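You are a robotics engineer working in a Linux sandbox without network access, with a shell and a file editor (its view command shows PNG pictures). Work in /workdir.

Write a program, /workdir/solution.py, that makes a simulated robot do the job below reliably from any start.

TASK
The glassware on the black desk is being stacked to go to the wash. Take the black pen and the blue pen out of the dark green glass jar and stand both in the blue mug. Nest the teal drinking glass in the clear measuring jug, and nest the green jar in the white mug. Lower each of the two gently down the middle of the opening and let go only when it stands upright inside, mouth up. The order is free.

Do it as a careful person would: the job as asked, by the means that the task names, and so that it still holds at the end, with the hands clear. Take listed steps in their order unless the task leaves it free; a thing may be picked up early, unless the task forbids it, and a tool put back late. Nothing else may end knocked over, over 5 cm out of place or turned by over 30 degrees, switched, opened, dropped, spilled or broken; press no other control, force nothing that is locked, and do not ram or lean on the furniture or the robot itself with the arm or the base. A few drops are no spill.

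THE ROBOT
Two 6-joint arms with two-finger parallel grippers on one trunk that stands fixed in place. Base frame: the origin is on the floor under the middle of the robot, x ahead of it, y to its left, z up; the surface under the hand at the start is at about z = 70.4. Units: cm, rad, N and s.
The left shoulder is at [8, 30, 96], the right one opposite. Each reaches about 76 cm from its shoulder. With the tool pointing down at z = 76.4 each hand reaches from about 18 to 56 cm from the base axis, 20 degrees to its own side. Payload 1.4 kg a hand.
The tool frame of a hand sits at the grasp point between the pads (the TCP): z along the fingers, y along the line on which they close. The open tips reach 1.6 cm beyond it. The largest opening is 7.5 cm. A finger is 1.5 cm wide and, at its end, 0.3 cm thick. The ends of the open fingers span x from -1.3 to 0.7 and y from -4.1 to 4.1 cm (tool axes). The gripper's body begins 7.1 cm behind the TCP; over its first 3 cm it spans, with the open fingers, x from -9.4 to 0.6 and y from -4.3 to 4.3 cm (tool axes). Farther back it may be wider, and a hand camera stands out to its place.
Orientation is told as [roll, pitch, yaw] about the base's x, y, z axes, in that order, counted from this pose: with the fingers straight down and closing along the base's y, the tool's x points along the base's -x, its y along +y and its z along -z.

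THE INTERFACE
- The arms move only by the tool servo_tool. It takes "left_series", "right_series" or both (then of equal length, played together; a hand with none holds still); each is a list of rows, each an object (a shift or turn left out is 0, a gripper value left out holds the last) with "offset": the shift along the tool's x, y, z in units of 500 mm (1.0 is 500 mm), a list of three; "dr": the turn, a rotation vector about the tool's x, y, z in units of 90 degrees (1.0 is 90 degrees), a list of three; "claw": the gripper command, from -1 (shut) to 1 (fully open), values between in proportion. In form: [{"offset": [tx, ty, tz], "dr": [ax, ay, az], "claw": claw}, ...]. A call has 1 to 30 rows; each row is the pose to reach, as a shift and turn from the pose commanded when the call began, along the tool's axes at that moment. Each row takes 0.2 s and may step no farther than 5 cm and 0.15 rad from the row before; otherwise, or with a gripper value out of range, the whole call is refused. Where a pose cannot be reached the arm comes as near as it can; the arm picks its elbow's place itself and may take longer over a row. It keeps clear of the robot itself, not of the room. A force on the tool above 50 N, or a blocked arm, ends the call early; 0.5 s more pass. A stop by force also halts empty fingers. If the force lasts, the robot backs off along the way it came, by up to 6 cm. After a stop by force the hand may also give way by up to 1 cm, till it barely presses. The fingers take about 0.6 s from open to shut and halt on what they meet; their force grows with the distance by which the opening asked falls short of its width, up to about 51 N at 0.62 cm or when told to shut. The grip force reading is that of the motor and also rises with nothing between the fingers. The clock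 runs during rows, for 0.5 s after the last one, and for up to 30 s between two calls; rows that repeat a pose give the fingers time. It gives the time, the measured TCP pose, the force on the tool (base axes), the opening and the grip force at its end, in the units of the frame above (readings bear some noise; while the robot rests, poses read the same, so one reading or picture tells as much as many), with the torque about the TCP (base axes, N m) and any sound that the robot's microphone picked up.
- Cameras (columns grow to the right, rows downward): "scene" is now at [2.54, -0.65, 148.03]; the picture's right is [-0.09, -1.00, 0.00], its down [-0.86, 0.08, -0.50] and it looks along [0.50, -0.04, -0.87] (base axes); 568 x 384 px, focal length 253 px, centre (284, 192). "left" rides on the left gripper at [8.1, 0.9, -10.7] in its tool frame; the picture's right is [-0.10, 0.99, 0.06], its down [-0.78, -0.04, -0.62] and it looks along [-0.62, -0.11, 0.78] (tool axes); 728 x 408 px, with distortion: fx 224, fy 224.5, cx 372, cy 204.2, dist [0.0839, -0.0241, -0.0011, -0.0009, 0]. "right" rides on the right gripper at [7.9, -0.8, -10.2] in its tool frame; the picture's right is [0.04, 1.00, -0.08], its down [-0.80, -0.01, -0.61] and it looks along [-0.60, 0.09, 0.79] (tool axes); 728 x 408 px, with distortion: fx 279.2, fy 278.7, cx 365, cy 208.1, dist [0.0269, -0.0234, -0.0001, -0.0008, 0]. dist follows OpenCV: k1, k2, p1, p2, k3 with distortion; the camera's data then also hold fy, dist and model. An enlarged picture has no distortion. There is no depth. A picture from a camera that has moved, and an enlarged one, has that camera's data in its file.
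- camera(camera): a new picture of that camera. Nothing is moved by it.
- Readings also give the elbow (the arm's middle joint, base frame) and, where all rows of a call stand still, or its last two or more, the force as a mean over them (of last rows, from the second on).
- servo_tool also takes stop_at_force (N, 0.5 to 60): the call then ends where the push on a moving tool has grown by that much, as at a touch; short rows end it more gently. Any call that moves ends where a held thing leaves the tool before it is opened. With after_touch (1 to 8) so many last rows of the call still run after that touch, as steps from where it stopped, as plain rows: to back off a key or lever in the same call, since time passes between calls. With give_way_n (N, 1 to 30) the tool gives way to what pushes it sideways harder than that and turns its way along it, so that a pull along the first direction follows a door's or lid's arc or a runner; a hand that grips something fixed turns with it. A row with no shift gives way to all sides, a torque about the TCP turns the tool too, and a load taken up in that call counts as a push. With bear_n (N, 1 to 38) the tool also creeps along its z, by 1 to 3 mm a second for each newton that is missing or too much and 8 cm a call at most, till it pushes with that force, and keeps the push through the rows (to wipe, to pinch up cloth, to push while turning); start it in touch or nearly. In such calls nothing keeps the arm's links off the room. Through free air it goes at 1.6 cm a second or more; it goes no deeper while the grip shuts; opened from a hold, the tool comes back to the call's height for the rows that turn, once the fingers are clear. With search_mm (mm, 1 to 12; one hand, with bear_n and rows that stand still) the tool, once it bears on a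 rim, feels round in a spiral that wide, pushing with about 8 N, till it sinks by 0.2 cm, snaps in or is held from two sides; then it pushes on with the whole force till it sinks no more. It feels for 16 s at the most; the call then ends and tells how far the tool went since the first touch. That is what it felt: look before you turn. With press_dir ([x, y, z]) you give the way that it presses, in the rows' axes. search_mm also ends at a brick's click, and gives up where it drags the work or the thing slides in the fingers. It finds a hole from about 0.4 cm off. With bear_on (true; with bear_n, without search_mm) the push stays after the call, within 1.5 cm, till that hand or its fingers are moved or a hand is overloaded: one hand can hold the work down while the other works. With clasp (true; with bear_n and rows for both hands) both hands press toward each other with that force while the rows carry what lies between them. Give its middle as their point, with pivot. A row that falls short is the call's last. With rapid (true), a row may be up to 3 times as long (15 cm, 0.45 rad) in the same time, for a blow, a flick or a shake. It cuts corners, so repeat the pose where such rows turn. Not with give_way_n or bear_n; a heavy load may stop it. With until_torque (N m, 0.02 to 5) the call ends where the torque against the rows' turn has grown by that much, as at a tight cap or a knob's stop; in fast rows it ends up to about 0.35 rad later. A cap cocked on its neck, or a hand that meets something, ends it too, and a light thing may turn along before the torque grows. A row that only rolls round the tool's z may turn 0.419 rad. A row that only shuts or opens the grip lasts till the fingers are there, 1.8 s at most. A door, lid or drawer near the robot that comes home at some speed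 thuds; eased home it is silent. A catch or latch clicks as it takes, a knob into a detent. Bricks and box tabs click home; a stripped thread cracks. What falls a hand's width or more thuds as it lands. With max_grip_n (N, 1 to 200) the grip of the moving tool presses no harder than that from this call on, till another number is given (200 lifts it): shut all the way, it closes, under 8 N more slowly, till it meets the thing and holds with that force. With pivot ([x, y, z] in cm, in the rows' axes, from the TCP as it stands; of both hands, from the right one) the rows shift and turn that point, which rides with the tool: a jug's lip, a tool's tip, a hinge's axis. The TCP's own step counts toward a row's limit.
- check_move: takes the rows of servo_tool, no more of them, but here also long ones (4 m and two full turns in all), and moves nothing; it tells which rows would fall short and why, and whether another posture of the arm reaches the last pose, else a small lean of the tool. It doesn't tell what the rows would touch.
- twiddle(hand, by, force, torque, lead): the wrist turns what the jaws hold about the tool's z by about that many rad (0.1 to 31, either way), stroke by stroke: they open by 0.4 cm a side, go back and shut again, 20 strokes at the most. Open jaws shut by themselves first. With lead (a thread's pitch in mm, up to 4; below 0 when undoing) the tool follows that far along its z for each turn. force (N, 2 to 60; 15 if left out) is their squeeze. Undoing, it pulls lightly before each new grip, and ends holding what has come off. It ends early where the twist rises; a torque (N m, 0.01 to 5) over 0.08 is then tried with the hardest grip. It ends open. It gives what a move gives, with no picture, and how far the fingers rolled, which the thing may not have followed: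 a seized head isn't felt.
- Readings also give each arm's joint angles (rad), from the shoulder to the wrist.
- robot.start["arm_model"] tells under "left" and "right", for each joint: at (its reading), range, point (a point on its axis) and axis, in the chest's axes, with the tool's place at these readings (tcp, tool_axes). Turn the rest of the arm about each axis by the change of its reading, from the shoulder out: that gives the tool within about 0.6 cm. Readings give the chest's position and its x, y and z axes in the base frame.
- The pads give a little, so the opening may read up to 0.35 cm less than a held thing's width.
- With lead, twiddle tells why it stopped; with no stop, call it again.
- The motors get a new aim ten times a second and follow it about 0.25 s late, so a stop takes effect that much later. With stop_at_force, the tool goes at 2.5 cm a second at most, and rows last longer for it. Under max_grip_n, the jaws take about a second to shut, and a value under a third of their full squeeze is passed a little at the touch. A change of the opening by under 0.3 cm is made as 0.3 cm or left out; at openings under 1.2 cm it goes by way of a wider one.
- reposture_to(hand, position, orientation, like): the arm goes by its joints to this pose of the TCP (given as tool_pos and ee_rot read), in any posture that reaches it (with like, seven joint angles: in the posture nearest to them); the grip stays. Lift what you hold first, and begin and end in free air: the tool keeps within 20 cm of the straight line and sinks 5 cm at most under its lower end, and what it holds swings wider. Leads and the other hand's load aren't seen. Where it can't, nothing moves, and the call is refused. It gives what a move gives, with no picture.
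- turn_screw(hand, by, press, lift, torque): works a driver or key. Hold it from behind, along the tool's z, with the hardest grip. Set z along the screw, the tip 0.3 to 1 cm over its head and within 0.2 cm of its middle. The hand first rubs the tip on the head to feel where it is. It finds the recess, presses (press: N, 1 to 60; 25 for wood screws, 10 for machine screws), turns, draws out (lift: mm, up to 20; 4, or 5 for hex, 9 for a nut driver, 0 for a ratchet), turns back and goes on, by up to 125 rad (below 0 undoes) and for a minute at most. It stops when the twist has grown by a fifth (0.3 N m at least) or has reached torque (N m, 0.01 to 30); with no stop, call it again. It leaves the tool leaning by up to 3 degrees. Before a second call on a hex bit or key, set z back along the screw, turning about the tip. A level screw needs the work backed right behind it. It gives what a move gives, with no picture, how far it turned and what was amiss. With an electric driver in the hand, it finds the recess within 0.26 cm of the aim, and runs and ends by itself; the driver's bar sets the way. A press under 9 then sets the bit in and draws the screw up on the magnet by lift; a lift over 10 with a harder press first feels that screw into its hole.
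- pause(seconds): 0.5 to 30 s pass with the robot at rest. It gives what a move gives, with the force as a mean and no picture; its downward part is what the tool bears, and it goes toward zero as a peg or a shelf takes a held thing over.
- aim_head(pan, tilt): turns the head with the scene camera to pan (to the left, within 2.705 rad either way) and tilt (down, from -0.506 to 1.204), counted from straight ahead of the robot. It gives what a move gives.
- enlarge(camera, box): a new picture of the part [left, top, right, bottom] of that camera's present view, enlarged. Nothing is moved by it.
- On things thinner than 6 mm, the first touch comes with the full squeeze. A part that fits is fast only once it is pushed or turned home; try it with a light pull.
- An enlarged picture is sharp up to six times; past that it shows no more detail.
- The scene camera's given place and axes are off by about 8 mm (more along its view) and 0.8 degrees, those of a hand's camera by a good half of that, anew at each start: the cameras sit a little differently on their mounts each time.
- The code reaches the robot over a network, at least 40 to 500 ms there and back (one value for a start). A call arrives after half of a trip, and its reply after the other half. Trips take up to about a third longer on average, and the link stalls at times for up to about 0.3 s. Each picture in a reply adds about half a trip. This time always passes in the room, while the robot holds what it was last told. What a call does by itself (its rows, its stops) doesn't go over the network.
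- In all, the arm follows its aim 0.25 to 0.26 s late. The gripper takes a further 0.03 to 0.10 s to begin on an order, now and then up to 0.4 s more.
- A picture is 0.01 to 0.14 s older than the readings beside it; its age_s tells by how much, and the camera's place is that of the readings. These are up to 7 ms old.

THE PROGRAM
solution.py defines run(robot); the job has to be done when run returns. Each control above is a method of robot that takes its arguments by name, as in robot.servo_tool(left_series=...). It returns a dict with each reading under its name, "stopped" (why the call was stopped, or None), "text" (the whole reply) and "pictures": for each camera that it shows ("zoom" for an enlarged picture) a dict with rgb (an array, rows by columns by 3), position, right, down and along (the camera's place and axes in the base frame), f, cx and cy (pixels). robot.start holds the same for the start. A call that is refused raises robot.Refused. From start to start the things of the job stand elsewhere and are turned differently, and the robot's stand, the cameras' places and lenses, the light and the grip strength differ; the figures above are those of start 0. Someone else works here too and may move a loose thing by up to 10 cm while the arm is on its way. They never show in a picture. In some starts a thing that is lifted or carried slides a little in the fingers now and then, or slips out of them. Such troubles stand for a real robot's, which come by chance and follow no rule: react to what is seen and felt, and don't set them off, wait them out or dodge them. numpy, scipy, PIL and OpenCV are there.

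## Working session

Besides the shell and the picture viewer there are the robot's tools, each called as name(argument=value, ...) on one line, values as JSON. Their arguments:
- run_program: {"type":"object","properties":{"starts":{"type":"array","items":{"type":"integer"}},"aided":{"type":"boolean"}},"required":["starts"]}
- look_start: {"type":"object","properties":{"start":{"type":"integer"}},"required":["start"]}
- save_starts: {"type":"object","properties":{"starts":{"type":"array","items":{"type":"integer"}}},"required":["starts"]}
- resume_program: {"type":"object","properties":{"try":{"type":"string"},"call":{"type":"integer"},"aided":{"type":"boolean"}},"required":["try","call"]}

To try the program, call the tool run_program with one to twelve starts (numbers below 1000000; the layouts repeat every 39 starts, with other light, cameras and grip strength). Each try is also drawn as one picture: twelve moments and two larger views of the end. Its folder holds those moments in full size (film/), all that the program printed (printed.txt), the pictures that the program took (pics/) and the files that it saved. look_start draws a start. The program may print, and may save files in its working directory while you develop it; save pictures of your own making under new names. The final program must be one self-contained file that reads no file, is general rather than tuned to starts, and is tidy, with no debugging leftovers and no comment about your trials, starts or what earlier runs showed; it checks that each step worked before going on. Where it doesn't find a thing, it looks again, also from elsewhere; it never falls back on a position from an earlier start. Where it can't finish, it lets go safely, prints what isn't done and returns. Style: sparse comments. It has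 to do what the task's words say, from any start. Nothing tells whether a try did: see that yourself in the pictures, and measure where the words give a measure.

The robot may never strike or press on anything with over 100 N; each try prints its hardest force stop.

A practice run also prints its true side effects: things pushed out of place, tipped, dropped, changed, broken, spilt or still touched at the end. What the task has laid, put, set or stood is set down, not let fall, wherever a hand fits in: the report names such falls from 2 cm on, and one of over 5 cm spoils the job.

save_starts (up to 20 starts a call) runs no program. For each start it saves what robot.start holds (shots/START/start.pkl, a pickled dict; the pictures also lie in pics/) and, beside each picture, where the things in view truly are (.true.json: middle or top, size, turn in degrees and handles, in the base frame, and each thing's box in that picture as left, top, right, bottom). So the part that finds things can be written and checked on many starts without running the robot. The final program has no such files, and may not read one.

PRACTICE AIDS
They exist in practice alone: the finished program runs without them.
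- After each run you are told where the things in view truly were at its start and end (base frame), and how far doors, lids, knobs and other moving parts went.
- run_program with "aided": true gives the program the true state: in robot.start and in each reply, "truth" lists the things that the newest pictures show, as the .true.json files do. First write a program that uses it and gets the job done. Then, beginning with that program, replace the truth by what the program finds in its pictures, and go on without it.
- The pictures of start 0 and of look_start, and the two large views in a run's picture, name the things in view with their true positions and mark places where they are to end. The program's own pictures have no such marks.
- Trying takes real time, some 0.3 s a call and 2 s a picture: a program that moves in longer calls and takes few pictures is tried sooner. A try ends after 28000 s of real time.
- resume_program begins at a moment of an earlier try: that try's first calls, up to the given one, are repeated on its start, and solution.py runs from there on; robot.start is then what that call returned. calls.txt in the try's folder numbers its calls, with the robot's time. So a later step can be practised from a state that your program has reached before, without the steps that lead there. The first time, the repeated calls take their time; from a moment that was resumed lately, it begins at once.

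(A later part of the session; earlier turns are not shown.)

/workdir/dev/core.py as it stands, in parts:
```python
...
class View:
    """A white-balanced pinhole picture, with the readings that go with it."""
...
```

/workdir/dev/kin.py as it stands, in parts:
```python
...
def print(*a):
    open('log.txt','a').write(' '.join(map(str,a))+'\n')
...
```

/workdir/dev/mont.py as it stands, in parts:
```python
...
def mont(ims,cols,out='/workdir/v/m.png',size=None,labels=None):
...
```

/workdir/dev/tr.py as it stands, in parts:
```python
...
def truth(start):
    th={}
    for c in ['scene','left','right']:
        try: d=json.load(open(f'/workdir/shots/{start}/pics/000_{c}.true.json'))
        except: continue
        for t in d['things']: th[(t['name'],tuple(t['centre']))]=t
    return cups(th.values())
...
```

```bash
cd /workdir && cat src/d_plan.py src/e_rig.py src/g_job.py dev/hook.py
```

```text
# ---------------------------------------------------------------------------------- planning

IMPOSSIBLE = 200.0


def corner_gap(*outside):
    """Distance to a convex body, given how far outside each of its faces a point is."""
    outside = np.array(outside)
    return norm(outside.clip(0), axis=0) + outside.max(0).clip(max=0)


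class Planner:
    """Rates tool poses for one arm by reach and clearance, and finds ways between them."""

    def __init__(self, world, side, other_tool, opening, load=None):
        self.world, self.side, self.opening, self.load = world, side, opening, load
        self.other_arm = np.vstack([body_balls(other(side), other_tool, FULL_OPENING)[0][[6, 11, 17, 20, 22]],
                                    other_tool[:3, 3]])

    def gaps(self, centres, radii, spare=()):
        world, gaps = self.world, []
        x, y, z = np.moveaxis(centres, -1, 0)
        for kind in world.known:
            if kind in spare or kind in world.held:
                continue
            shape, foot, height = SHAPES[kind], world.foot(kind), world.height(kind)
            away, over = np.hypot(x - foot[0], y - foot[1]), z - foot[2]
            gaps.append(corner_gap(away - shape.mouth * height - (kind == 'jug'), over - height))
            if shape.handle:  # it may be on any side, so its ring is avoided but not forbidden
                gaps.append(np.maximum(corner_gap(away - shape.handle * height, over - 0.87 * height) + 1,
                                       radii + 0.2))
            if kind in world.with_pens:
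                gaps.append(corner_gap(away - shape.mouth * height - 1, over - 1.33 * world.height('jar')))
        gaps.append(corner_gap(x - 15, abs(y) - 40, z - 90.5))
        if world.synth is not None:
            size = world.desk / SYNTH_DESK
            x, y, z = np.moveaxis(apply(inv(world.synth), centres), -1, 0) / size
            gaps += [size * gap for gap in (
                corner_gap(-8.5 - x, -3.6 - y, z - 14), corner_gap(14 - x, -3.6 - y),
                corner_gap(5 - x, -3.6 - y, 0.77 * (z - 14) - 0.64 * (x - 5)),
                world.depth / size - x, corner_gap(-x, y + 88, z - 30))]
        return (np.min(gaps, 0) - radii).min(-1)

    def cost(self, tools, spare=()):
        """The fingers and the load may come as near as they like to the spared vessels."""
        told = self.world.told_tool(self.side, tools, 1)
        room = np.minimum(posture(self.side, tools)[2], posture(self.side, told)[2])
        cost = 12 * (1 - room / 0.2).clip(0)**2 + IMPOSSIBLE * (room < 0)
        centres, radii = body_balls(self.side, tools, self.opening)
        gap = np.min([self.gaps(centres, radii), (centres[..., 2] - radii).min(-1) - self.world.desk - 4,
                      norm(centres[..., ::2, None, :] - self.other_arm, axis=-1).min((-1, -2)) - 10], 0)
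        ends = finger_balls(self.opening)
        ends = ends if self.load is None else np.vstack([ends, self.load])
        gap = np.minimum(gap, self.gaps(apply(tools, ends[:, :3]), ends[:, 3], spare))
        return cost + 20 * (1 - gap / 3.5).clip(0)**2 + IMPOSSIBLE * (gap < 0)

    def route(self, start, goal, spare=()):
        """Two poses on the way and the goal. The spared vessels count only away from the ends."""
        ends, parts, rng = np.array([start, goal]), np.arange(1, 8) / 7, self.world.rng
        inward = unit((shoulder(self.side) - ends[:, :3, 3]) * (1, 1, 0))
        aside = np.cross(UP, inward)
        floor = self.cost(ends, spare)
        # Each via pose: part of the way toward the other end, up, inward, aside, pitch.
        centre, spread = np.array([[0.15, 4, 2, 0, 0.05]] * 2), np.array([0.2, 6, 6, 5, 0.15])
        for shrink in (1, 0.5, 0.25):
            tries = centre + shrink * spread * rng.normal(size=(90, 2, 5))
            tries[0], tries[1] = centre, (0.33, 0, 0, 0, 0)
            vias = [moved(between(ends[i], ends[1 - i], t[:, 0].clip(0, 0.5)),
                          t[:, [1]].clip(0) * UP + t[:, [2]] * inward[i] + t[:, [3]] * aside[i],
                          t[:, [4]] * aside[i]) for i, t in enumerate(tries.swapaxes(0, 1))]
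            legs = list(zip([start + 0 * vias[0]] + vias, vias + [goal + 0 * vias[0]]))
            path = np.concatenate([between(a, b, parts) for a, b in legs], 1)
            near = norm(path[:, :, None, :3, 3] - ends[:, :3, 3], axis=-1) < 2.5
            cost = (self.cost(path) - (near * floor).max(-1)).clip(0)
            if spare:
                cost[near.any(-1)] = (self.cost(path[near.any(-1)], spare) - floor.max()).clip(0)
            total = cost.mean(1) + 0.5 * cost.max(1) + sum(
                0.1 * norm(shift, axis=-1) + 1.5 * norm(turn, axis=-1)
                for shift, turn in (difference(a, b) for a, b in legs))
            best = total.argmin()
            centre = tries[best]
        if cost[best].max() > IMPOSSIBLE:
            raise Setback('no clear way for the %s arm' % self.side)
        return [vias[0][best], vias[1][best], goal]

    def viewpoint(self, target, distance, heading, pitch):
        """A pose near this heading and pitch from which the hand's camera sees target."""
        turns, pitches, ranges = grid(np.arange(-1.2, 1.21, 0.15), np.arange(0, 1.3, 0.15),
                                      distance * np.array([1, 1.2, 1.5, 2, 2.6]))
        tools = tool_pose(target, heading + turns, pitches) @ pose(
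            vec(0.37 * ranges - 8.2, 0, 10.5 - 0.93 * ranges))
        cost = (2 * self.cost(tools) + 8 * abs(turns) + 5 * abs(pitches - pitch)
                + 8 * ranges / distance)
        if cost.min() > IMPOSSIBLE:
            raise Setback('no viewpoint for the %s hand' % self.side)
        return tools[cost.argmin()]


# ---------------------------------------------------------------------------- moving, looking

def rest_pose(side, swing=0.25):
    swing = swing * SIDES[side]
    return tool_pose(shoulder(side) + (21 * np.cos(swing), 21 * np.sin(swing), 10), swing, 0.3)


class Rig:
    """Moves the tools to true poses and takes pictures for the world model."""

    def __init__(self, robot):
        self.robot, self.reading, self.world = robot, robot.start, World()
        self.lenses = robot.start['pictures']
        self.command = self.tools
        self.asked = {side: FULL_OPENING for side in SIDES}
        self.loads = {side: None for side in SIDES}
        self.resting = {side: False for side in SIDES}
        first = {name: View(name, picture, self.reading) for name, picture in self.lenses.items()}
        self.brackets = {side: inv(self.tools[side]) @ first[side].told for side in SIDES}
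        self.head = first['scene']

    @property
    def tools(self):
        return {side: read_pose(self.reading, side) for side in SIDES}

    def tool(self, side):
        return self.world.true_tool(side, read_pose(self.reading, side))

    def opening(self, side):
        return self.reading[side + '_grip_width']

    def planner(self, side, opening=None):
        return Planner(self.world, side, self.tool(other(side)),
                       self.opening(side) if opening is None else opening, self.loads[side])

    def send(self, side, commands, **options):
        for first in range(0, len(commands), 30):
            chunk = commands[first:first + 30]
            steps = inv(self.command[side]) @ chunk
            rows = [{'offset': (step[:3, 3] / 50).tolist(), 'dr': (turn / (np.pi / 2)).tolist(),
                     'claw': float(2 * self.asked[side] / FULL_OPENING - 1)}
                    for step, turn in zip(steps, turn_of(steps))]
            self.reading = self.robot.servo_tool(**{side + '_series': rows}, **options)
            self.command[side], self.resting[side] = chunk[-1], False
            if self.reading['stopped']:
                self.command[side] = read_pose(self.reading, side)
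                raise Stopped(self.reading['stopped'])

    def follow(self, side, goals, pace=2.5, **options):
        """Go through true poses, easing in and out; pace is the longest step of a row."""
        knots = [self.command[side]] + [self.world.told_tool(side, goal) for goal in goals]
        lengths = [max(norm(shift) / pace, norm(turn) / 0.045 / pace, 1e-6)
                   for shift, turn in map(difference, knots, knots[1:])]
        marks = np.r_[0, np.cumsum(lengths)]
        count = int(marks[-1]) + 4
        speeds = np.minimum(np.minimum(np.arange(count) + 1, count - np.arange(count)), 4)
        places = np.interp(np.cumsum(speeds) / speeds.sum() * marks[-1], marks, np.arange(len(marks)))
        legs = np.minimum(places.astype(int), len(goals) - 1)
        self.send(side, np.array([between(knots[i], knots[i + 1], [place - i])[0]
                                  for i, place in zip(legs, places)]), **options)

    def nudge(self, side, goal, gain=1.0, pace=0.6, **options):
        """Move the command by what the tool lacks to goal, so that sag and friction cancel."""
        shift, turn = difference(self.tool(side), goal)
        count = int(max(norm(shift) / pace, norm(turn) / 0.04)) + 1
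        start = self.command[side]
        self.send(side, between(start, moved(start, gain * shift, gain * turn),
                                np.arange(1, count + 1) / count), **options)

    def settle(self, side, goal, within=0.1):
        for _ in range(5):
            shift, turn = difference(self.tool(side), goal)
            if norm(shift) < within and norm(turn) < 0.08 * within:
                break
            if norm(difference(self.tools[side], self.command[side])[0]) > 2.5:
                raise Stopped('the %s hand is held back' % side)
            self.nudge(side, goal, 0.85)

    def travel(self, side, goal, spare=()):
        way = self.planner(side, max(self.opening(side), self.asked[side])).route(
            self.tool(side), goal, spare)
        self.follow(side, way, 3.0 if self.loads[side] is None else 2.0)

    def grip(self, side, opening, **options):
        self.asked[side] = min(opening, FULL_OPENING)
        self.send(side, np.array([self.command[side]] * 4), **options)

    def rest(self, side):
        if not self.resting[side]:
            self.travel(side, rest_pose(side))
            self.grip(side, FULL_OPENING)
            self.resting[side] = True

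    def aim(self, pan, tilt):
        self.reading = self.robot.aim_head(pan=float(pan), tilt=float(min(tilt, 1.2)))
        self.head = View('scene', self.robot.camera(camera='scene')['pictures']['scene'], self.reading)
        self.world.place(self.head)
        return self.head

    def look(self, camera, around=None, margin=0.0):
        """A new view; given points, enlarged to them and margin (cm) around them."""
        lens = self.lenses[camera]
        size = np.array(lens['rgb'].shape[1::-1], float)
        low, high = 0 * size, size
        if around is not None:
            eye = (self.world.camera(self.head, self.world.state) if camera == 'scene' else
                   self.tool(camera) @ pose(-self.world.mounts[camera]) @ self.brackets[camera])
            local = apply(inv(eye), np.reshape(around, (-1, 3)))
            rays = np.vstack([(local[:, :2] + s * margin) / local[:, 2:].clip(1) for s in (1, -1)])
            rays *= 1 + lens.get('dist', [0])[0] * (rays**2).sum(1, keepdims=True).clip(0, 1)
            pixels = np.clip(lens['f'] * rays + (lens['cx'], lens['cy']), 0, size)
            half = size * np.clip((np.ptp(pixels, axis=0) / size).max(), 1 / 5.5, 1) / 2
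            middle = np.clip((pixels.min(0) + pixels.max(0)) / 2, half, size - half)
            low, high = middle - half, middle + half
        reply = self.robot.enlarge(camera=camera, box=np.r_[low, high].round().tolist())
        view = View(camera, reply['pictures']['zoom'], self.reading)
        self.world.place(view)
        return view

    def search(self, view, kind):
        """Look for a vessel anywhere on the desk in a view that is still current."""
        world = self.world
        world.place(view)
        for x, y, height in world.candidates(view, kind)[:3]:
            near = view if view.camera != 'scene' else self.look(
                'scene', (x, y, world.desk + height / 2), 0.6 * height + 3)
            if world.adopt(near, kind, (x, y, height)):
                return True
        return False

    def face_work(self):
        way = np.mean([self.world.middle(kind) for kind in self.world.known], 0) - self.head.eye
        return self.aim(bearing(way) + 0.1, np.arctan2(-way[2], norm(way[:2])) - 0.05)

    def survey(self):
        """Find the vessels and the synthesizer, and calibrate both hands on the vessels."""
        world, views = self.world, []

        def search_all(view):
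            for kind in SHAPES:
                if kind not in world.known and (world.known or kind not in ('white', 'jug')):
                    self.search(view, kind)
            views.append(view)

        for side in SIDES:
            x, y, z = self.tool(side)[:3, 3]
            self.follow(side, [tool_pose((x, y, max(z, 101)), 0, 0.4), rest_pose(side)], 3.0)
        for swing in (0.25, -0.6, 0.7):
            for pan in (0, 0.8, -0.8):
                if len(world.known) < len(SHAPES):
                    search_all(self.aim(pan, 0.95))
            if world.known:
                search_all(self.face_work())
                middle = np.mean([world.foot(kind) for kind in world.known], 0)
                for side in sorted(SIDES, key=lambda s: norm(middle - shoulder(s))):
                    taken = self.glance(side, middle)
                    for view in taken:
                        world.observe(view)
                    for view in taken:
                        search_all(view)
                for view in views:
                    world.place(view)
                if len(world.known) == len(SHAPES) and world.fit_synth(views):
                    return
            for side in SIDES:
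                self.follow(side, [rest_pose(side, swing)], 3.0)
        raise Setback('could not find: ' + ', '.join(
            [NAMES[kind] for kind in SHAPES if kind not in world.known] or ['the synthesizer']))

    def glance(self, side, target):
        """Hand views toward target from poses close to the robot."""
        views = []
        for swing, turn, pitch in ((0, 0.45, 0.35), (-0.3, -0.45, 0.45), (-0.6, 0.1, 0.3)):
            place = rest_pose(side, swing)[:3, 3]
            heading = np.clip(bearing(target - place) + turn, swing * SIDES[side] - 1.4,
                              swing * SIDES[side] + 1.4)
            self.follow(side, [tool_pose(place + (3, 0, 0), heading, pitch)], 3.0)
            views.append(self.look(side))
        self.follow(side, [rest_pose(side)], 3.0)
        self.world.fit_mount(side, views + [self.look(side)])
        self.resting[side] = True
        return views[::-1]


def run(robot):
    rig = Rig(robot)
    rig.survey()
    w = rig.world
    for side, kind in (('left', 'blue'), ('right', 'jug')):
        for t in (-0.4, 0.4):
            try:
                goal = rig.planner(side).viewpoint(w.middle(kind), 32, bearing(w.middle(kind) - shoulder(side)) + t, 0.4)
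                rig.travel(side, goal)
                rig.settle(side, goal)
                w.observe(rig.look(side))
            except Setback as e:
                print(e)
        rig.rest(side)
"""Development wrapper: logs the program's steps and saves annotated views."""
import sys,time,pickle,traceback,numpy as np,cv2,os,copy
sys.path.insert(0,'/workdir/dev')
import core as C
np.set_printoptions(precision=2,suppress=True,linewidth=200)
LOG=[]; N=[0]; CALLS=[]; RIG=[]
def log(*a): LOG.append(' '.join(map(str,a))); open('log.txt','a').write(LOG[-1]+'\n')
def draw(w,v):
    im=np.clip(255*(v.image[...,::-1]/255)**.7,0,255).astype(np.uint8).copy()
    im[v.covered>.5]//=np.array([1,1,2],np.uint8)
    for k in v.frames:
        t=w.trace(v,k)
        if len(t.part):
            d,c=v.edges(k,t.part,t.pixels,t.normals,5)
            for u,g in zip(t.pixels,(c>0)&(abs(d)<1.3*np.hypot(.8,.07*t.scale))): cv2.circle(im,tuple((u+.5).astype(int)),1,(0,255,0) if g else (0,0,255),-1)
    return im
def wrap(cls,name,after):
    if not hasattr(cls,name): return
    f=getattr(cls,name)
    def g(*a,**k):
        t=time.process_time(); r=f(*a,**k); after(r,time.process_time()-t,*a,**k); return r
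    setattr(cls,name,g)
def vinit(r,t,v,*a): v.id=len(CALLS)
wrap(C.View,'__init__',vinit)
def obs(r,t,w,v,kinds=None):
    os.makedirs('v',exist_ok=True); cv2.imwrite(f'v/{v.id:03d}.jpg',draw(w,v))
    log(f'  obs #{v.id}',v.camera,f'f{v.focal:.0f}',' '.join(f'{k}:{s:.2f}/{n}' for k,(s,n) in v.matches.items()),f'desk {w.desk:.2f}',*([np.round(w.state[w.at[v.camera,'rest']]/w.RESIDUAL,1)] if v.camera!='scene' else []),f'{t:.1f}s')
wrap(C.World,'observe',obs)
wrap(C.World,'candidates',lambda r,t,w,v,k:log(f'  cand #{v.id}',k,np.round(r,1).tolist()[:3],f'{t:.1f}s'))
wrap(C.World,'adopt',lambda r,t,w,v,k,p:log('  adopt',k,r))
wrap(C.World,'fit_mount',lambda r,t,w,s,v:log('  mount',s,w.mounts[s]))
def state(w): return ' '.join(f'{k}{np.r_[w.foot(k),w.height(k)]}' for k in w.known)
def syn(r,t,w,v):
    log('SYNTH',r and (w.synth[:3,3],C.turn_of(w.synth)[2].round(2)),f'{t:.1f}s',state(w))
wrap(C.World,'fit_synth',syn)
wrap(C.Planner,'route',lambda r,t,p,a,b,*x,**k:log('  route',p.side,a[:3,3].round(0),*[x[:3,3].round(0) for x in r],'head %.2f pitch %.2f'%(C.bearing(b[:3,1])-np.pi/2,np.arccos(-b[2,2])),f'{t:.1f}s'))
wrap(C.Rig,'settle',lambda r,t,g,s,goal,*a:log(f'  settled #{len(CALLS)}',s,C.difference(g.tool(s),goal)[0],np.degrees(C.difference(g.tool(s),goal)[1]).round(1),'F',g.reading[s+'_wrist_force']))
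wrap(C.Rig,'grip',lambda r,t,g,s,o,**k:log(f'  grip #{len(CALLS)}',s,round(o,2),'->',g.opening(s),g.reading[s+'_grip_force']))
wrap(C.Rig,'__init__',lambda r,t,g,*a:RIG.append(g))
C.print=lambda *a:log(f'>> #{len(CALLS)}',*a); C.log=lambda *a:log(f' . #{len(CALLS)}',*a)
if os.path.exists('/workdir/dev/hook2.py'): exec(open('/workdir/dev/hook2.py').read())
class Proxy:
    def __init__(s,r): s.r=r; s.start=r.start; s.Refused=r.Refused
    def __getattr__(s,n):
        def f(**k):
            r=getattr(s.r,n)(**k); c=dict(r); c['pictures']={a:dict(p,rgb=cv2.imencode('.png',p['rgb'])[1]) for a,p in r.get('pictures',{}).items()}; CALLS.append((n,k,c))
            if r.get('stopped'): log(f'!! #{len(CALLS)} stopped',r['stopped'])
            for l in r['text'].split('\n'):
                if 'sound' in l or 'heard' in l: log(f'!! #{len(CALLS)}',l)
            return r
        return f
def run(robot):
    t=time.time()
    try: C.run(Proxy(robot))
    except Exception: log(traceback.format_exc()); print(traceback.format_exc()[-600:])
    if RIG: log('END',state(RIG[0].world),f'real {time.time()-t:.0f}s')
    print('\n'.join(l[:150] for l in LOG if l[:2] in('>>','!!'))[-700:])
    pickle.dump((robot.start,CALLS),open('calls.pkl','wb'))
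```

```bash
cd /workdir && cat runs/006_start16/log.txt | cut -c1-200 | head -80; ls runs/006_start16 runs/006_start16/v runs/006_start16/pics | head -80; cat dev/mont.py dev/tr.py
```

```text
  cand #4 glass [] 0.0s
  cand #4 blue [] 0.0s
  cand #4 jar [] 0.0s
  cand #6 glass [[70.0, 38.6, 14.7]] 0.0s
  obs #7 scene f1571 glass:0.48/48 desk 74.00 0.1s
  adopt glass False
  cand #6 blue [] 0.0s
  cand #6 jar [] 0.0s
  cand #9 glass [] 0.0s
  cand #9 blue [] 0.0s
  cand #9 jar [] 0.0s
  cand #13 glass [] 0.0s
  cand #13 blue [] 0.0s
  cand #13 jar [] 0.0s
  cand #15 glass [[69.9, 38.6, 14.8]] 0.0s
  obs #16 scene f1564 glass:0.48/48 desk 74.00 0.1s
  adopt glass False
  cand #15 blue [] 0.0s
  cand #15 jar [] 0.0s
  cand #18 glass [] 0.0s
  cand #18 blue [] 0.0s
  cand #18 jar [] 0.0s
  cand #22 glass [] 0.0s
  cand #22 blue [] 0.0s
  cand #22 jar [] 0.0s
  cand #24 glass [] 0.0s
  cand #24 blue [] 0.0s
  cand #24 jar [] 0.0s
  cand #26 glass [] 0.0s
  cand #26 blue [] 0.0s
  cand #26 jar [] 0.0s
Traceback (most recent call last):
  File "/workdir/dev/hook.py", line 54, in run
    try: C.run(Proxy(robot))
         ~~~~~^^^^^^^^^^^^^^
  File "/workdir/dev/core.py", line 932, in run
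    rig.survey()
    ~~~~~~~~~~^^
  File "/workdir/dev/core.py", line 912, in survey
    raise Setback('could not find: ' + ', '.join(
core.Setback: could not find: teal glass, blue mug, green jar, white mug, measuring jug

END  real 43s
runs/006_start16:
calls.pkl
calls.txt
film
film.png
log.txt
pics
printed.txt
solution.py
v

runs/006_start16/pics:
000_left.json
000_left.png
000_right.json
000_right.png
000_scene.json
000_scene.png
005_scene.json
005_scene.png
007_scene.json
007_scene.png
008_zoom.json
008_zoom.png
010_scene.json
010_scene.png
014_scene.json
014_scene.png
016_scene.json
016_scene.png
017_zoom.json
017_zoom.png
019_scene.json
019_scene.png
024_scene.json
024_scene.png
026_scene.json
026_scene.png
028_scene.json
028_scene.png

runs/006_start16/v:
007.jpg
016.jpg
import cv2,numpy as np,sys
def mont(ims,cols,out='/workdir/v/m.png',size=None,labels=None):
    ims=[cv2.imread(i) if isinstance(i,str) else i.copy() for i in ims]
    if size: ims=[cv2.resize(i,(int(i.shape[1]*min(size[0]/i.shape[1],size[1]/i.shape[0])),int(i.shape[0]*min(size[0]/i.shape[1],size[1]/i.shape[0]))),interpolation=cv2.INTER_AREA) for i in ims]
    h=max(i.shape[0] for i in ims); w=max(i.shape[1] for i in ims)
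    rows=(len(ims)+cols-1)//cols
    M=np.zeros((rows*h,cols*w,3),np.uint8)
    for k,i in enumerate(ims):
        if i.ndim==2: i=np.dstack([i]*3)
        i=np.ascontiguousarray(i)
        if labels: cv2.putText(i,str(labels[k]),(3,14),0,0.45,(0,255,255),1)
        M[k//cols*h:k//cols*h+i.shape[0],k%cols*w:k%cols*w+i.shape[1]]=i
    cv2.imwrite(out,M)
if __name__=='__main__':
    w=int(sys.argv[2])
    mont(sys.argv[3:],int(sys.argv[1]),size=(w,w) if w else None,labels=[a.split('/')[-1][:-4] for a in sys.argv[3:]])
import numpy as np, json, cv2
def truth(start):
    th={}
    for c in ['scene','left','right']:
        try: d=json.load(open(f'/workdir/shots/{start}/pics/000_{c}.true.json'))
        except: continue
        for t in d['things']: th[(t['name'],tuple(t['centre']))]=t
    return cups(th.values())
def cups(things):
    out=[]
    for t in things:
        k={'drinking glass':'glass','measuring jug':'jug','mug':'mug','pen jar':'jar'}.get(t['name'])
        if not k: continue
        c=np.array(t['centre']); h=t['size'][2]; y=np.radians(t['yaw']); u=np.array([np.cos(y),np.sin(y),0])
        if k=='mug': c=c-u*0.186*h
        if k=='jug': c=c-u*0.102*h
        c[2]=(t['foot_top_z'][0]+t['foot_top_z'][1]-h+c[2]-h/2)/3
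        out.append((k,c,h,y))
    return out
def proj(c,P):
    d=np.asarray(P)-c['position']; z=d@c['along']; x=d@c['right']/z; y=d@c['down']/z
    if 'dist' in c:
        k1,k2,p1,p2,k3=c['dist']; r2=x*x+y*y; f=1+k1*r2+k2*r2*r2
        x,y=x*f+2*p1*x*y+p2*(r2+2*x*x),y*f+p1*(r2+2*y*y)+2*p2*x*y
        x=np.where((r2>4)|(z<0),1e4,x)
    return np.stack([c['cx']+c['f']*x,c['cy']+c.get('fy',c['f'])*y],-1)
```

```bash
cd /workdir/runs/006_start16 && python3 /workdir/dev/mont.py 2 760 pics/007_scene.png v/007.jpg pics/016_scene.png pics/026_scene.png
```

```text
(no output)
```

View /workdir/v/m.png

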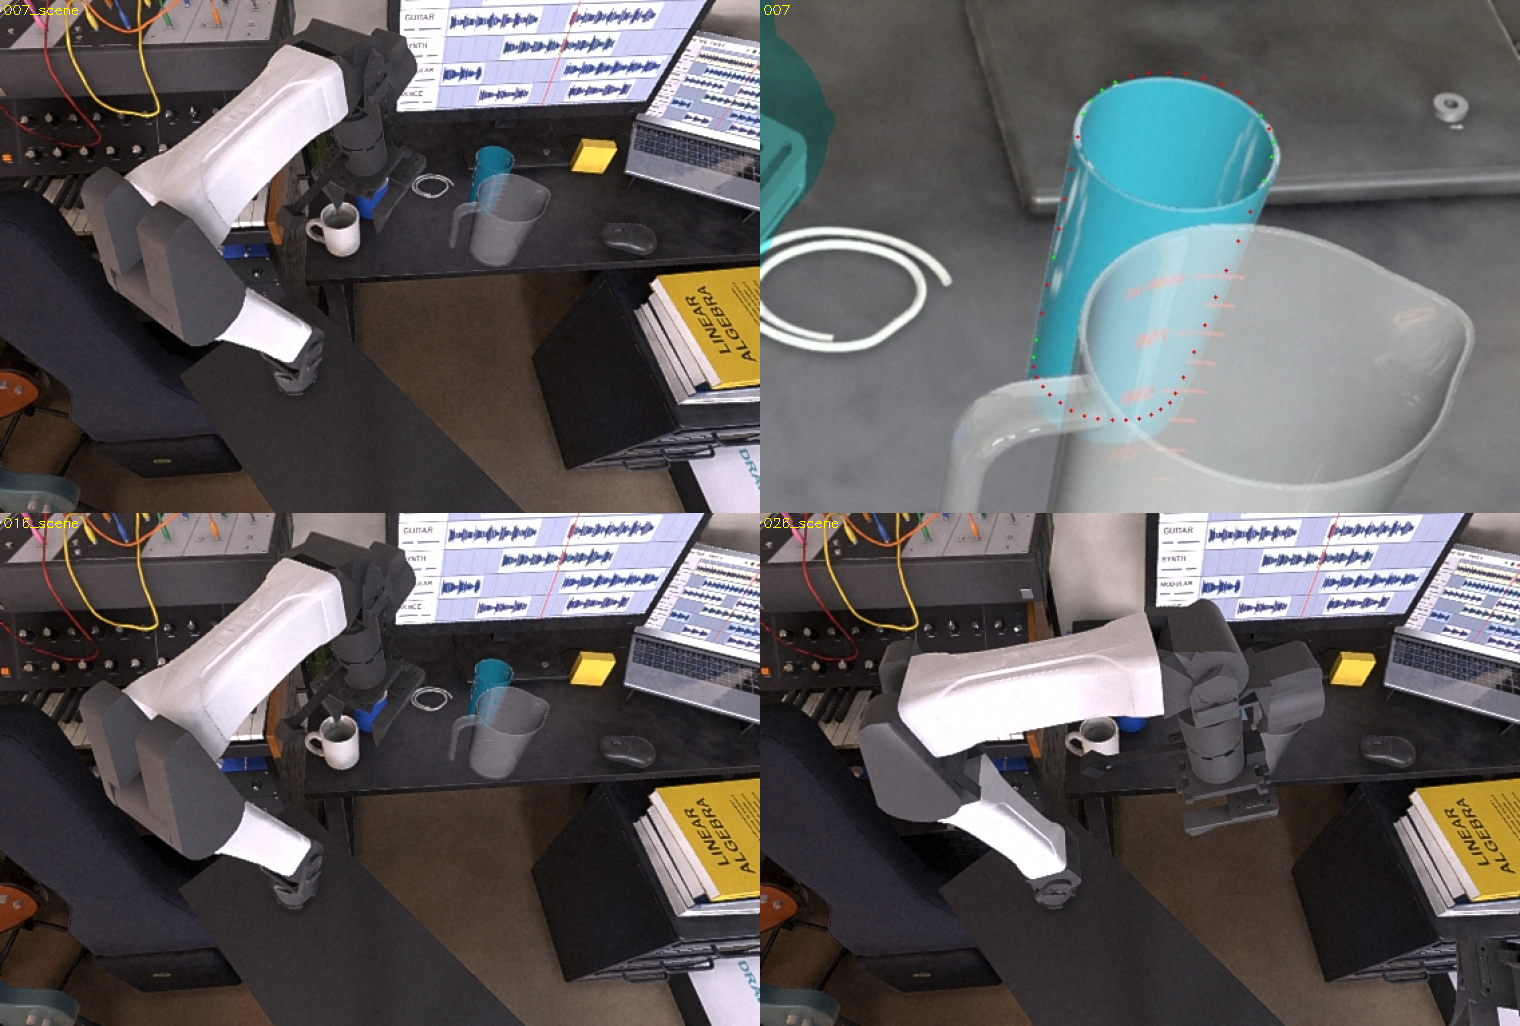

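```bash
cd /workdir && ls runs; cat runs/006_start0/log.txt | cut -c1-170; ls runs/006_start0/v
```

```text
003_start10
004_start3
004_start8
005_start20
006_start0
006_start16
  cand #4 glass [[39.8, -32.6, 12.5]] 0.0s
  obs #5 scene f1387 glass:0.98/48 desk 74.15 0.1s
  adopt glass True
  cand #4 blue [[55.0, -4.0, 8.7]] 0.1s
  obs #6 scene f1387 blue:0.77/56 desk 74.23 0.1s
  adopt blue True
  cand #4 jar [[66.9, 6.2, 10.8]] 0.0s
  obs #7 scene f1387 blue:0.65/40 jar:0.71/48 desk 74.26 0.1s
  adopt jar True
  cand #4 white [[40.9, 9.8, 8.9], [79.5, -12.9, 8.8], [87.5, -59.2, 7.4]] 0.2s
  obs #8 scene f1381 blue:0.90/21 white:0.88/56 desk 74.48 0.1s
  adopt white True
  cand #4 jug [[80.1, -15.1, 14.7], [37.9, -15.2, 14.4], [89.8, -3.4, 13.2]] 0.4s
  obs #9 scene f1387 jar:0.75/12 jug:0.29/48 desk 74.48 0.1s
  adopt jug False
  obs #10 scene f1227 glass:1.00/29 blue:0.89/28 jug:0.62/48 desk 74.58 0.1s
  adopt jug True
  mount right [-0.24 -0.18  0.02]
  obs #18 right f245 glass:0.88/48 blue:0.62/40 jar:0.76/38 white:0.82/50 jug:0.73/48 desk 70.93 [-0.2  0.2 -0.1 -0.  -0.   0. ] 0.1s
  obs #16 right f245 glass:0.88/48 blue:0.67/36 jar:0.80/15 white:0.80/56 jug:0.77/48 desk 70.62 [-0.2  0.4  0.   0.6  0.2  0.3] 0.1s
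  obs #14 right f245 glass:0.96/27 blue:0.85/20 white:0.84/51 jug:0.77/48 desk 70.65 [-0.2  0.  -0.3  0.1 -0.  -0. ] 0.1s
  mount left [-0.19 -0.19  0.73]
  obs #26 left f221 glass:1.00/10 blue:0.71/56 jar:0.91/11 white:0.86/56 jug:0.74/34 desk 70.81 [-0.1  0.  -0.2 -0.1  0.   0. ] 0.1s
  obs #24 left f221 glass:0.56/48 blue:0.64/56 jar:0.58/48 white:0.82/56 jug:0.90/48 desk 70.69 [-0.5  0.1  0.1 -0.3 -0.1  0.1] 0.1s
  obs #22 left f221 glass:0.65/48 blue:0.71/49 jar:0.58/48 white:0.84/56 jug:0.76/42 desk 70.71 [ 0.1 -0.1 -0.  -0.4 -0.3  0.4] 0.1s
SYNTH (array([48.95, 20.7 , 70.71]), np.float64(-0.08)) 0.3s glass[ 41.28 -34.06  70.71  13.45] blue[57.5  -4.27 70.71  8.88] jar[70.38  6.29 70.71 11.38] white[43.15 10.
  route left [ 26.  35. 106.] [ 25.  34. 105.] [49.  7. 91.] [51.  5. 91.] head -0.99 pitch 0.45 0.1s
  settled #31 left [ 0.05 -0.02 -0.03] [0.2 0.1 0. ] F [-2.8, 2.2, -0.1]
  obs #32 left f221 glass:0.38/37 blue:0.64/56 jar:0.75/48 jug:0.60/43 desk 70.42 [-0.2  0.8  0.1  0.8 -0.1 -0.1] 0.1s
  route left [51.  6. 91.] [44. -2. 91.] [46. -2. 91.] [46. -2. 91.] head -0.19 pitch 0.45 0.1s
  settled #35 left [ 0.05 -0.04 -0.03] [-0.1  0.2 -0.1] F [-4.2, 5.7, -1.7]
  obs #36 left f221 glass:0.63/43 blue:0.80/56 jar:0.85/27 white:0.92/12 jug:0.46/24 desk 70.31 [-0.2  0.6 -0.1  0.9 -0.3 -0.4] 0.2s
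  route left [46. -2. 91.] [38.  3. 98.] [ 27.  34. 106.] [ 26.  35. 106.] head 0.25 pitch 0.30 0.1s
  grip #38 left 7.5 -> 7.5 0.0
  route right [ 26. -35. 106.] [ 26. -36. 108.] [ 29. -18.  94.] [ 28. -16.  94.] head -0.01 pitch 0.45 0.1s
  settled #42 right [-0.08 -0.01 -0.02] [ 0.   0.2 -0.2] F [2.6, 2.0, 1.4]
  obs #43 right f245 glass:0.90/48 blue:0.64/22 white:0.79/56 jug:0.73/45 desk 70.33 [ 0.1  0.1 -0.  -0.4 -0.1 -0. ] 0.1s
  route right [ 28. -16.  94.] [ 31. -24.  94.] [ 32. -24.  94.] [ 32. -24.  94.] head 0.79 pitch 0.45 0.1s
  settled #48 right [-0.02  0.02 -0.04] [ 0.1 -0.1 -0. ] F [0.4, -0.1, -1.0]
  obs #49 right f245 glass:0.89/27 blue:0.85/20 jar:0.63/27 white:0.90/20 jug:0.78/45 desk 70.33 [ 0.   0.1 -0.  -0.2  0.5 -0.1] 0.1s
  route right [ 32. -24.  94.] [ 30. -24.  95.] [ 27. -37. 105.] [ 26. -35. 106.] head -0.25 pitch 0.30 0.1s
  grip #51 right 7.5 -> 7.5 0.0
END glass[ 41.29 -34.37  70.33  13.54] blue[57.81 -4.39 70.33  8.95] jar[70.75  6.19 70.33 11.46] white[43.37 10.33 70.33  9.02] jug[ 39.85 -16.04  70.33  15.07] real 97s
005.jpg
006.jpg
007.jpg
008.jpg
009.jpg
010.jpg
014.jpg
016.jpg
018.jpg
022.jpg
024.jpg
026.jpg
032.jpg
036.jpg
043.jpg
049.jpg
```

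```bash
cd /workdir/runs/006_start0 && python3 /workdir/dev/mont.py 2 900 v/007.jpg v/010.jpg v/032.jpg v/043.jpg
```

```text
(no output)
```

View /workdir/v/m.png

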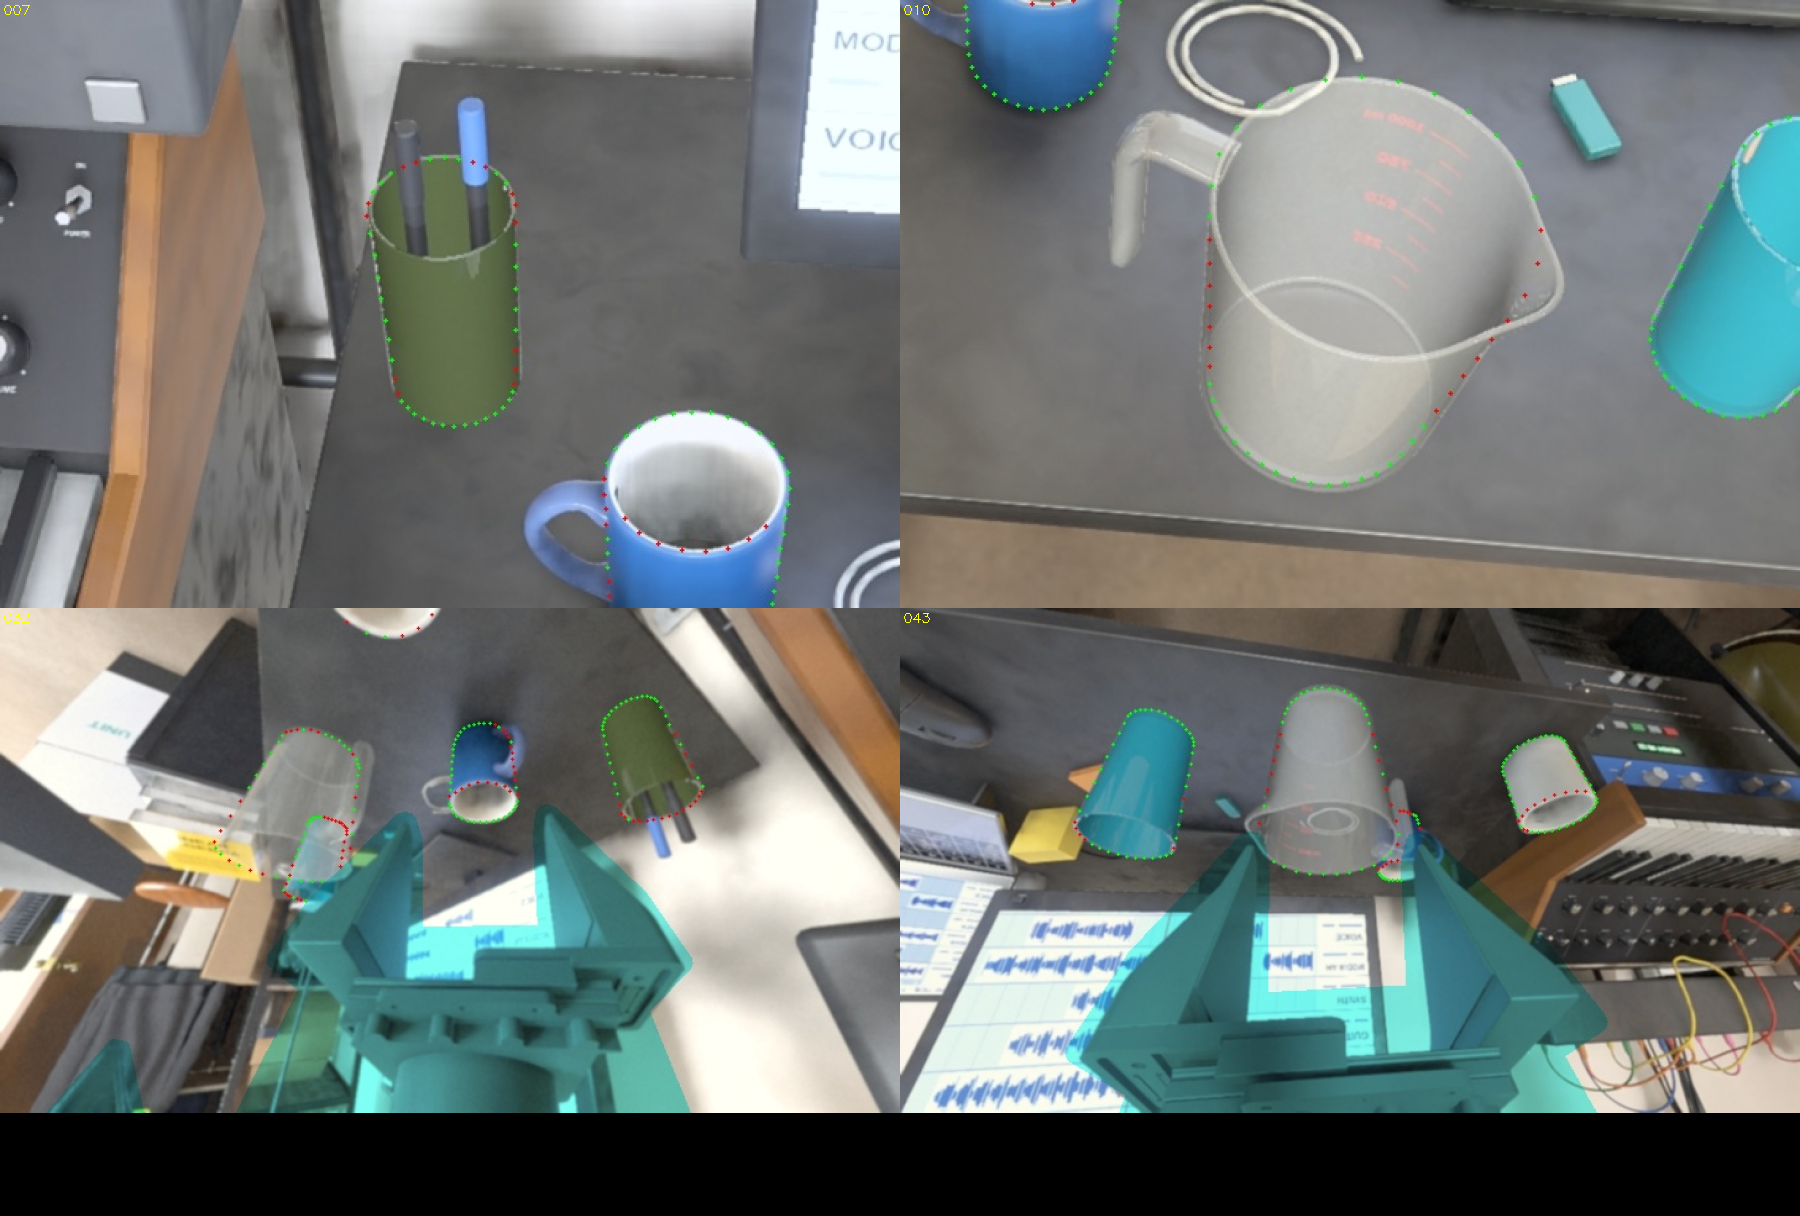

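```bash
cd /workdir/dev && cat cal.py | head -20; cat > off.py <<'EOF'
import sys,pickle,numpy as np,cv2
sys.path.insert(0,'/workdir/dev')
import core as C
from tr import truth
np.set_printoptions(precision=2,suppress=True,linewidth=200)
def load(run):
    start,calls=pickle.load(open(f'/workdir/runs/{run}/calls.pkl','rb'))
    reading=start; views=[]
    for i,(n,k,r) in enumerate(calls):
        if 'left_tool_pos' in r: reading=r
        for a,p in r.get('pictures',{}).items():
            v=C.View(k['camera'],dict(p,rgb=cv2.imdecode(p['rgb'],1)),reading); v.id=i+1; v.raw=cv2.imdecode(p['rgb'],1); views.append(v)
    return start,calls,views
EOF
python3 - <<'EOF'
from off import *
s,c,views=load('006_start0')
print(truth(0))
V={v.id:v for v in views}
from mont import mont
def crop(i,box,z):
    im=V[i].raw[box[1]:box[3],box[0]:box[2],::-1]
    im=(255*(im/255.)**.7).astype(np.uint8)
    return cv2.resize(im,None,fx=z,fy=z,interpolation=cv2.INTER_CUBIC)
mont([crop(10,(170,30,440,330),2.5),crop(7,(215,50,350,280),3.2),crop(6,(210,100,370,290),4)],3)
EOF
```

```text
import pickle,sys; from vis import *; import tr; from mont import mont
from scipy.optimize import least_squares
np.set_printoptions(precision=2,suppress=True,linewidth=150)
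def named(s):
    T=tr.truth(s); jar=[t for t in T if t[0]=='jar'][0]; M=sorted([t for t in T if t[0]=='mug'],key=lambda t:np.linalg.norm(t[1]-jar[1]))
    return [(k,p,h) for k,p,h,y in T if k!='mug']+[('blue',)+M[0][1:3],('white',)+M[1][1:3]]
def setp(v,x): v.pos=v.pos0+x[:3]; v.R=rot(x[3:])@v.R0
def coarse(v,C,span):
    rng=np.random.default_rng(0); best=np.zeros(3)
    for sp,d in ((span,7),(span/3,4),(span/8,2.5)):
        W=best+rng.normal(0,sp,(1500,3)); W[0]=best; Rs=Rotation.from_rotvec(W).as_matrix()@v.R0; sc=0
        for k,f,h in C:
            Q,N,seen,part=outline(k,(v.pos-f)/h,5); D=(f+h*Q-v.pos)@Rs
            uv=v.c+v.f*D[...,:2]/np.maximum(D[...,2:],1e-3); n=unit((N@Rs)[...,:2])
            sc=sc+(step(v,k,part,uv-d*n,uv+d*n)*seen*(sample(v.hidden,uv,1)<.5)).sum(1)*(.5 if k=='jug' else 1)
        best=W[sc.argmax()]
    return np.r_[0,0,0,best]
def align(v,C,zoom):
    x=coarse(v,C,0.015 if zoom else 0.06)
    for reach in(8,5,3,3):
[('mug', array([57.69, -4.73, 70.4 ]), 8.8, np.float64(1.5009831567151235)), ('glass', array([ 41.3 , -34.5 ,  70.33]), 13.4, np.float64(0.6981317007977318)), ('jug', array([ 40.04, -16.32,  70.35]), 14.9, np.float64(1.0471975511965976)), ('jar', array([71.  ,  5.8 , 70.33]), 11.2, np.float64(1.4486232791552935)), ('mug', array([43.59,  9.92, 70.4 ]), 8.8, np.float64(0.17453292519943295))]
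```

View /workdir/v/m.png

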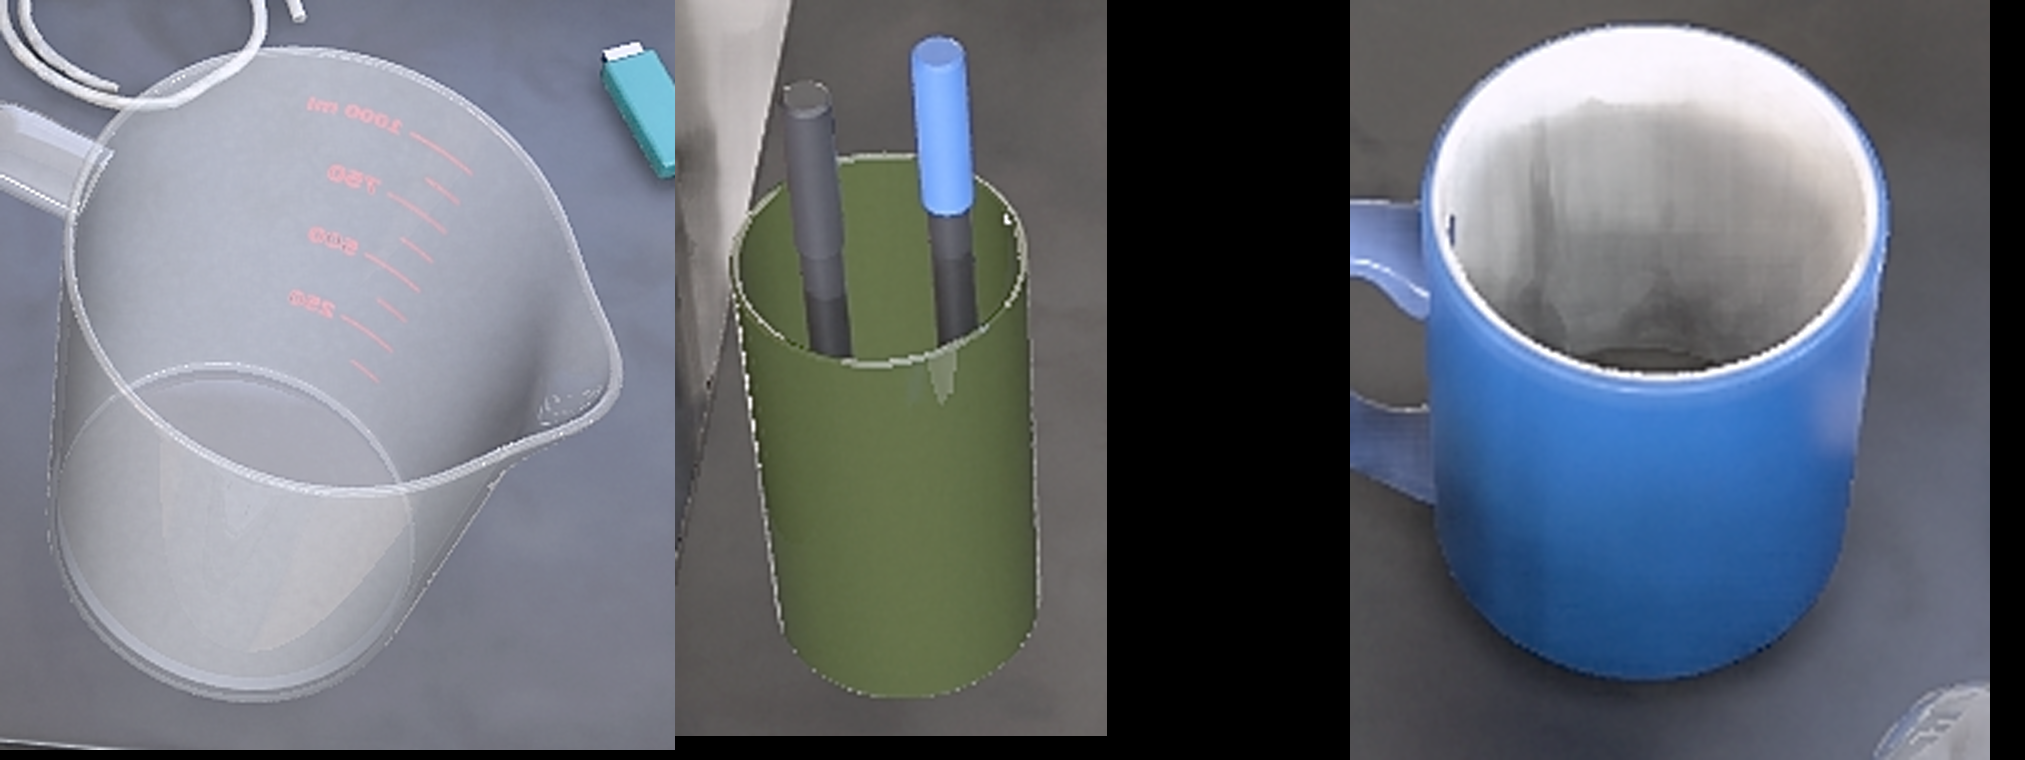

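```bash
cd /workdir && grep -n "def step" -A12 dev/vis.py; sed -n 20,34p dev/cal.py; python3 - <<'EOF'
import pickle
L=pickle.load(open('/workdir/runs/004_start3/log.pkl','rb'))
print(type(L),len(L))
for x in L[:12]:
    print(type(x),[ (type(y), y if isinstance(y,str) else (list(y.keys())[:4] if isinstance(y,dict) else '')) for y in x] if isinstance(x,(tuple,list)) else x.keys())
EOF
```

```text
68:def step(view,kind,part,inner,outer):
69-    d=sample(view.map(kind),inner)-sample(view.map(kind),outer)
70-    if kind in('blue','white'):
71-        w=sample(view.map('white'),inner)-sample(view.map('white'),outer)
72-        d=np.where(part==0,np.maximum(w,d),d)
73-    return np.clip(d,-0.3,1)
74-def blocked(view,P,others):
75-    out=np.zeros(len(P),bool)
76-    for k,f,h in others:
77-        top,_,foot,_=SHAPE[k]; d=view.pos-P
78-        t0=np.sum((f-P)[:,:2]*d[:,:2],1)/np.sum(d[:,:2]**2,1)
79-        a=(f[2]-P[:,2])/d[:,2]; b=(f[2]+h+.3-P[:,2])/d[:,2]
80-        t=np.clip(t0,np.minimum(a,b),np.maximum(a,b)); Q=P+t[:,None]*d-f
    for reach in(8,5,3,3):
        setp(v,x); E=[edges(v,k,f,h,reach,[c for c in C if c[0]!=k]) for k,f,h in C]
        def res(x):
            setp(v,x)
            return np.concatenate([(np.sum((v.project(f+h*e['Q'])-e['uv'])*e['n'],1)*e['w'])[e['good']] for e,(k,f,h) in zip(E,C)]+[x[:3]/1.,x[3:]/.1])
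        x=least_squares(res,x,loss='cauchy',f_scale=reach/4).x
    setp(v,x); E=[edges(v,k,f,h,4,[c for c in C if c[0]!=k]) for k,f,h in C]
    return x,E
if __name__=='__main__':
    ims=[]
    for s in (3,8):
        L=pickle.load(open(f'/workdir/runs/004_start{s}/log.pkl','rb')); C=named(s)
        for i in ([1,2,3,4,5,7] if s==3 else [6,7,9,21,23,24]):
            v=View(L[i]); x,E=align(v,C,i<6); ims.append(draw(v,E)); print(x[:3],np.degrees(x[3:]))
    mont(ims,3,size=(568,384))
<class 'list'> 34
<class 'dict'> dict_keys(['position', 'right', 'down', 'along', 'f', 'cx', 'cy', 'age_s', 'rgb', 'cam', 'tag', 'read', 'truth'])
<class 'dict'> dict_keys(['position', 'right', 'down', 'along', 'f', 'cx', 'cy', 'age_s', 'rgb', 'cam', 'tag', 'read', 'truth'])
<class 'dict'> dict_keys(['position', 'right', 'down', 'along', 'f', 'cx', 'cy', 'age_s', 'rgb', 'cam', 'tag', 'read', 'truth'])
<class 'dict'> dict_keys(['position', 'right', 'down', 'along', 'f', 'cx', 'cy', 'age_s', 'rgb', 'cam', 'tag', 'read', 'truth'])
<class 'dict'> dict_keys(['position', 'right', 'down', 'along', 'f', 'cx', 'cy', 'age_s', 'rgb', 'cam', 'tag', 'read', 'truth'])
<class 'dict'> dict_keys(['position', 'right', 'down', 'along', 'f', 'cx', 'cy', 'age_s', 'rgb', 'cam', 'tag', 'read', 'truth'])
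<class 'dict'> dict_keys(['position', 'right', 'down', 'along', 'f', 'cx', 'cy', 'fy', 'dist', 'model', 'age_s', 'rgb', 'cam', 'tag', 'read', 'truth'])
<class 'dict'> dict_keys(['position', 'right', 'down', 'along', 'f', 'cx', 'cy', 'fy', 'dist', 'model', 'age_s', 'rgb', 'cam', 'tag', 'read', 'truth'])
<class 'dict'> dict_keys(['position', 'right', 'down', 'along', 'f', 'cx', 'cy', 'fy', 'dist', 'model', 'age_s', 'rgb', 'cam', 'tag', 'read', 'truth'])
<class 'dict'> dict_keys(['position', 'right', 'down', 'along', 'f', 'cx', 'cy', 'fy', 'dist', 'model', 'age_s', 'rgb', 'cam', 'tag', 'read', 'truth'])
<class 'dict'> dict_keys(['position', 'right', 'down', 'along', 'f', 'cx', 'cy', 'fy', 'dist', 'model', 'age_s', 'rgb', 'cam', 'tag', 'read', 'truth'])
<class 'dict'> dict_keys(['position', 'right', 'down', 'along', 'f', 'cx', 'cy', 'fy', 'dist', 'model', 'age_s', 'rgb', 'cam', 'tag', 'read', 'truth'])
```

```bash
cd /workdir && ls runs/006_start16/film | head -20; python3 dev/mont.py 2 800 $(ls runs/006_start16/film/* | tail -3) $(ls runs/006_start0/film/* | head -6 | tail -1)
```

```text
00_0s.png
01_7s.png
02_8s.png
03_13s.png
04_17s.png
05_19s.png
06_22s.png
07_27s.png
08_29s.png
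09_33s.png
10_40s.png
11_40s.png
```

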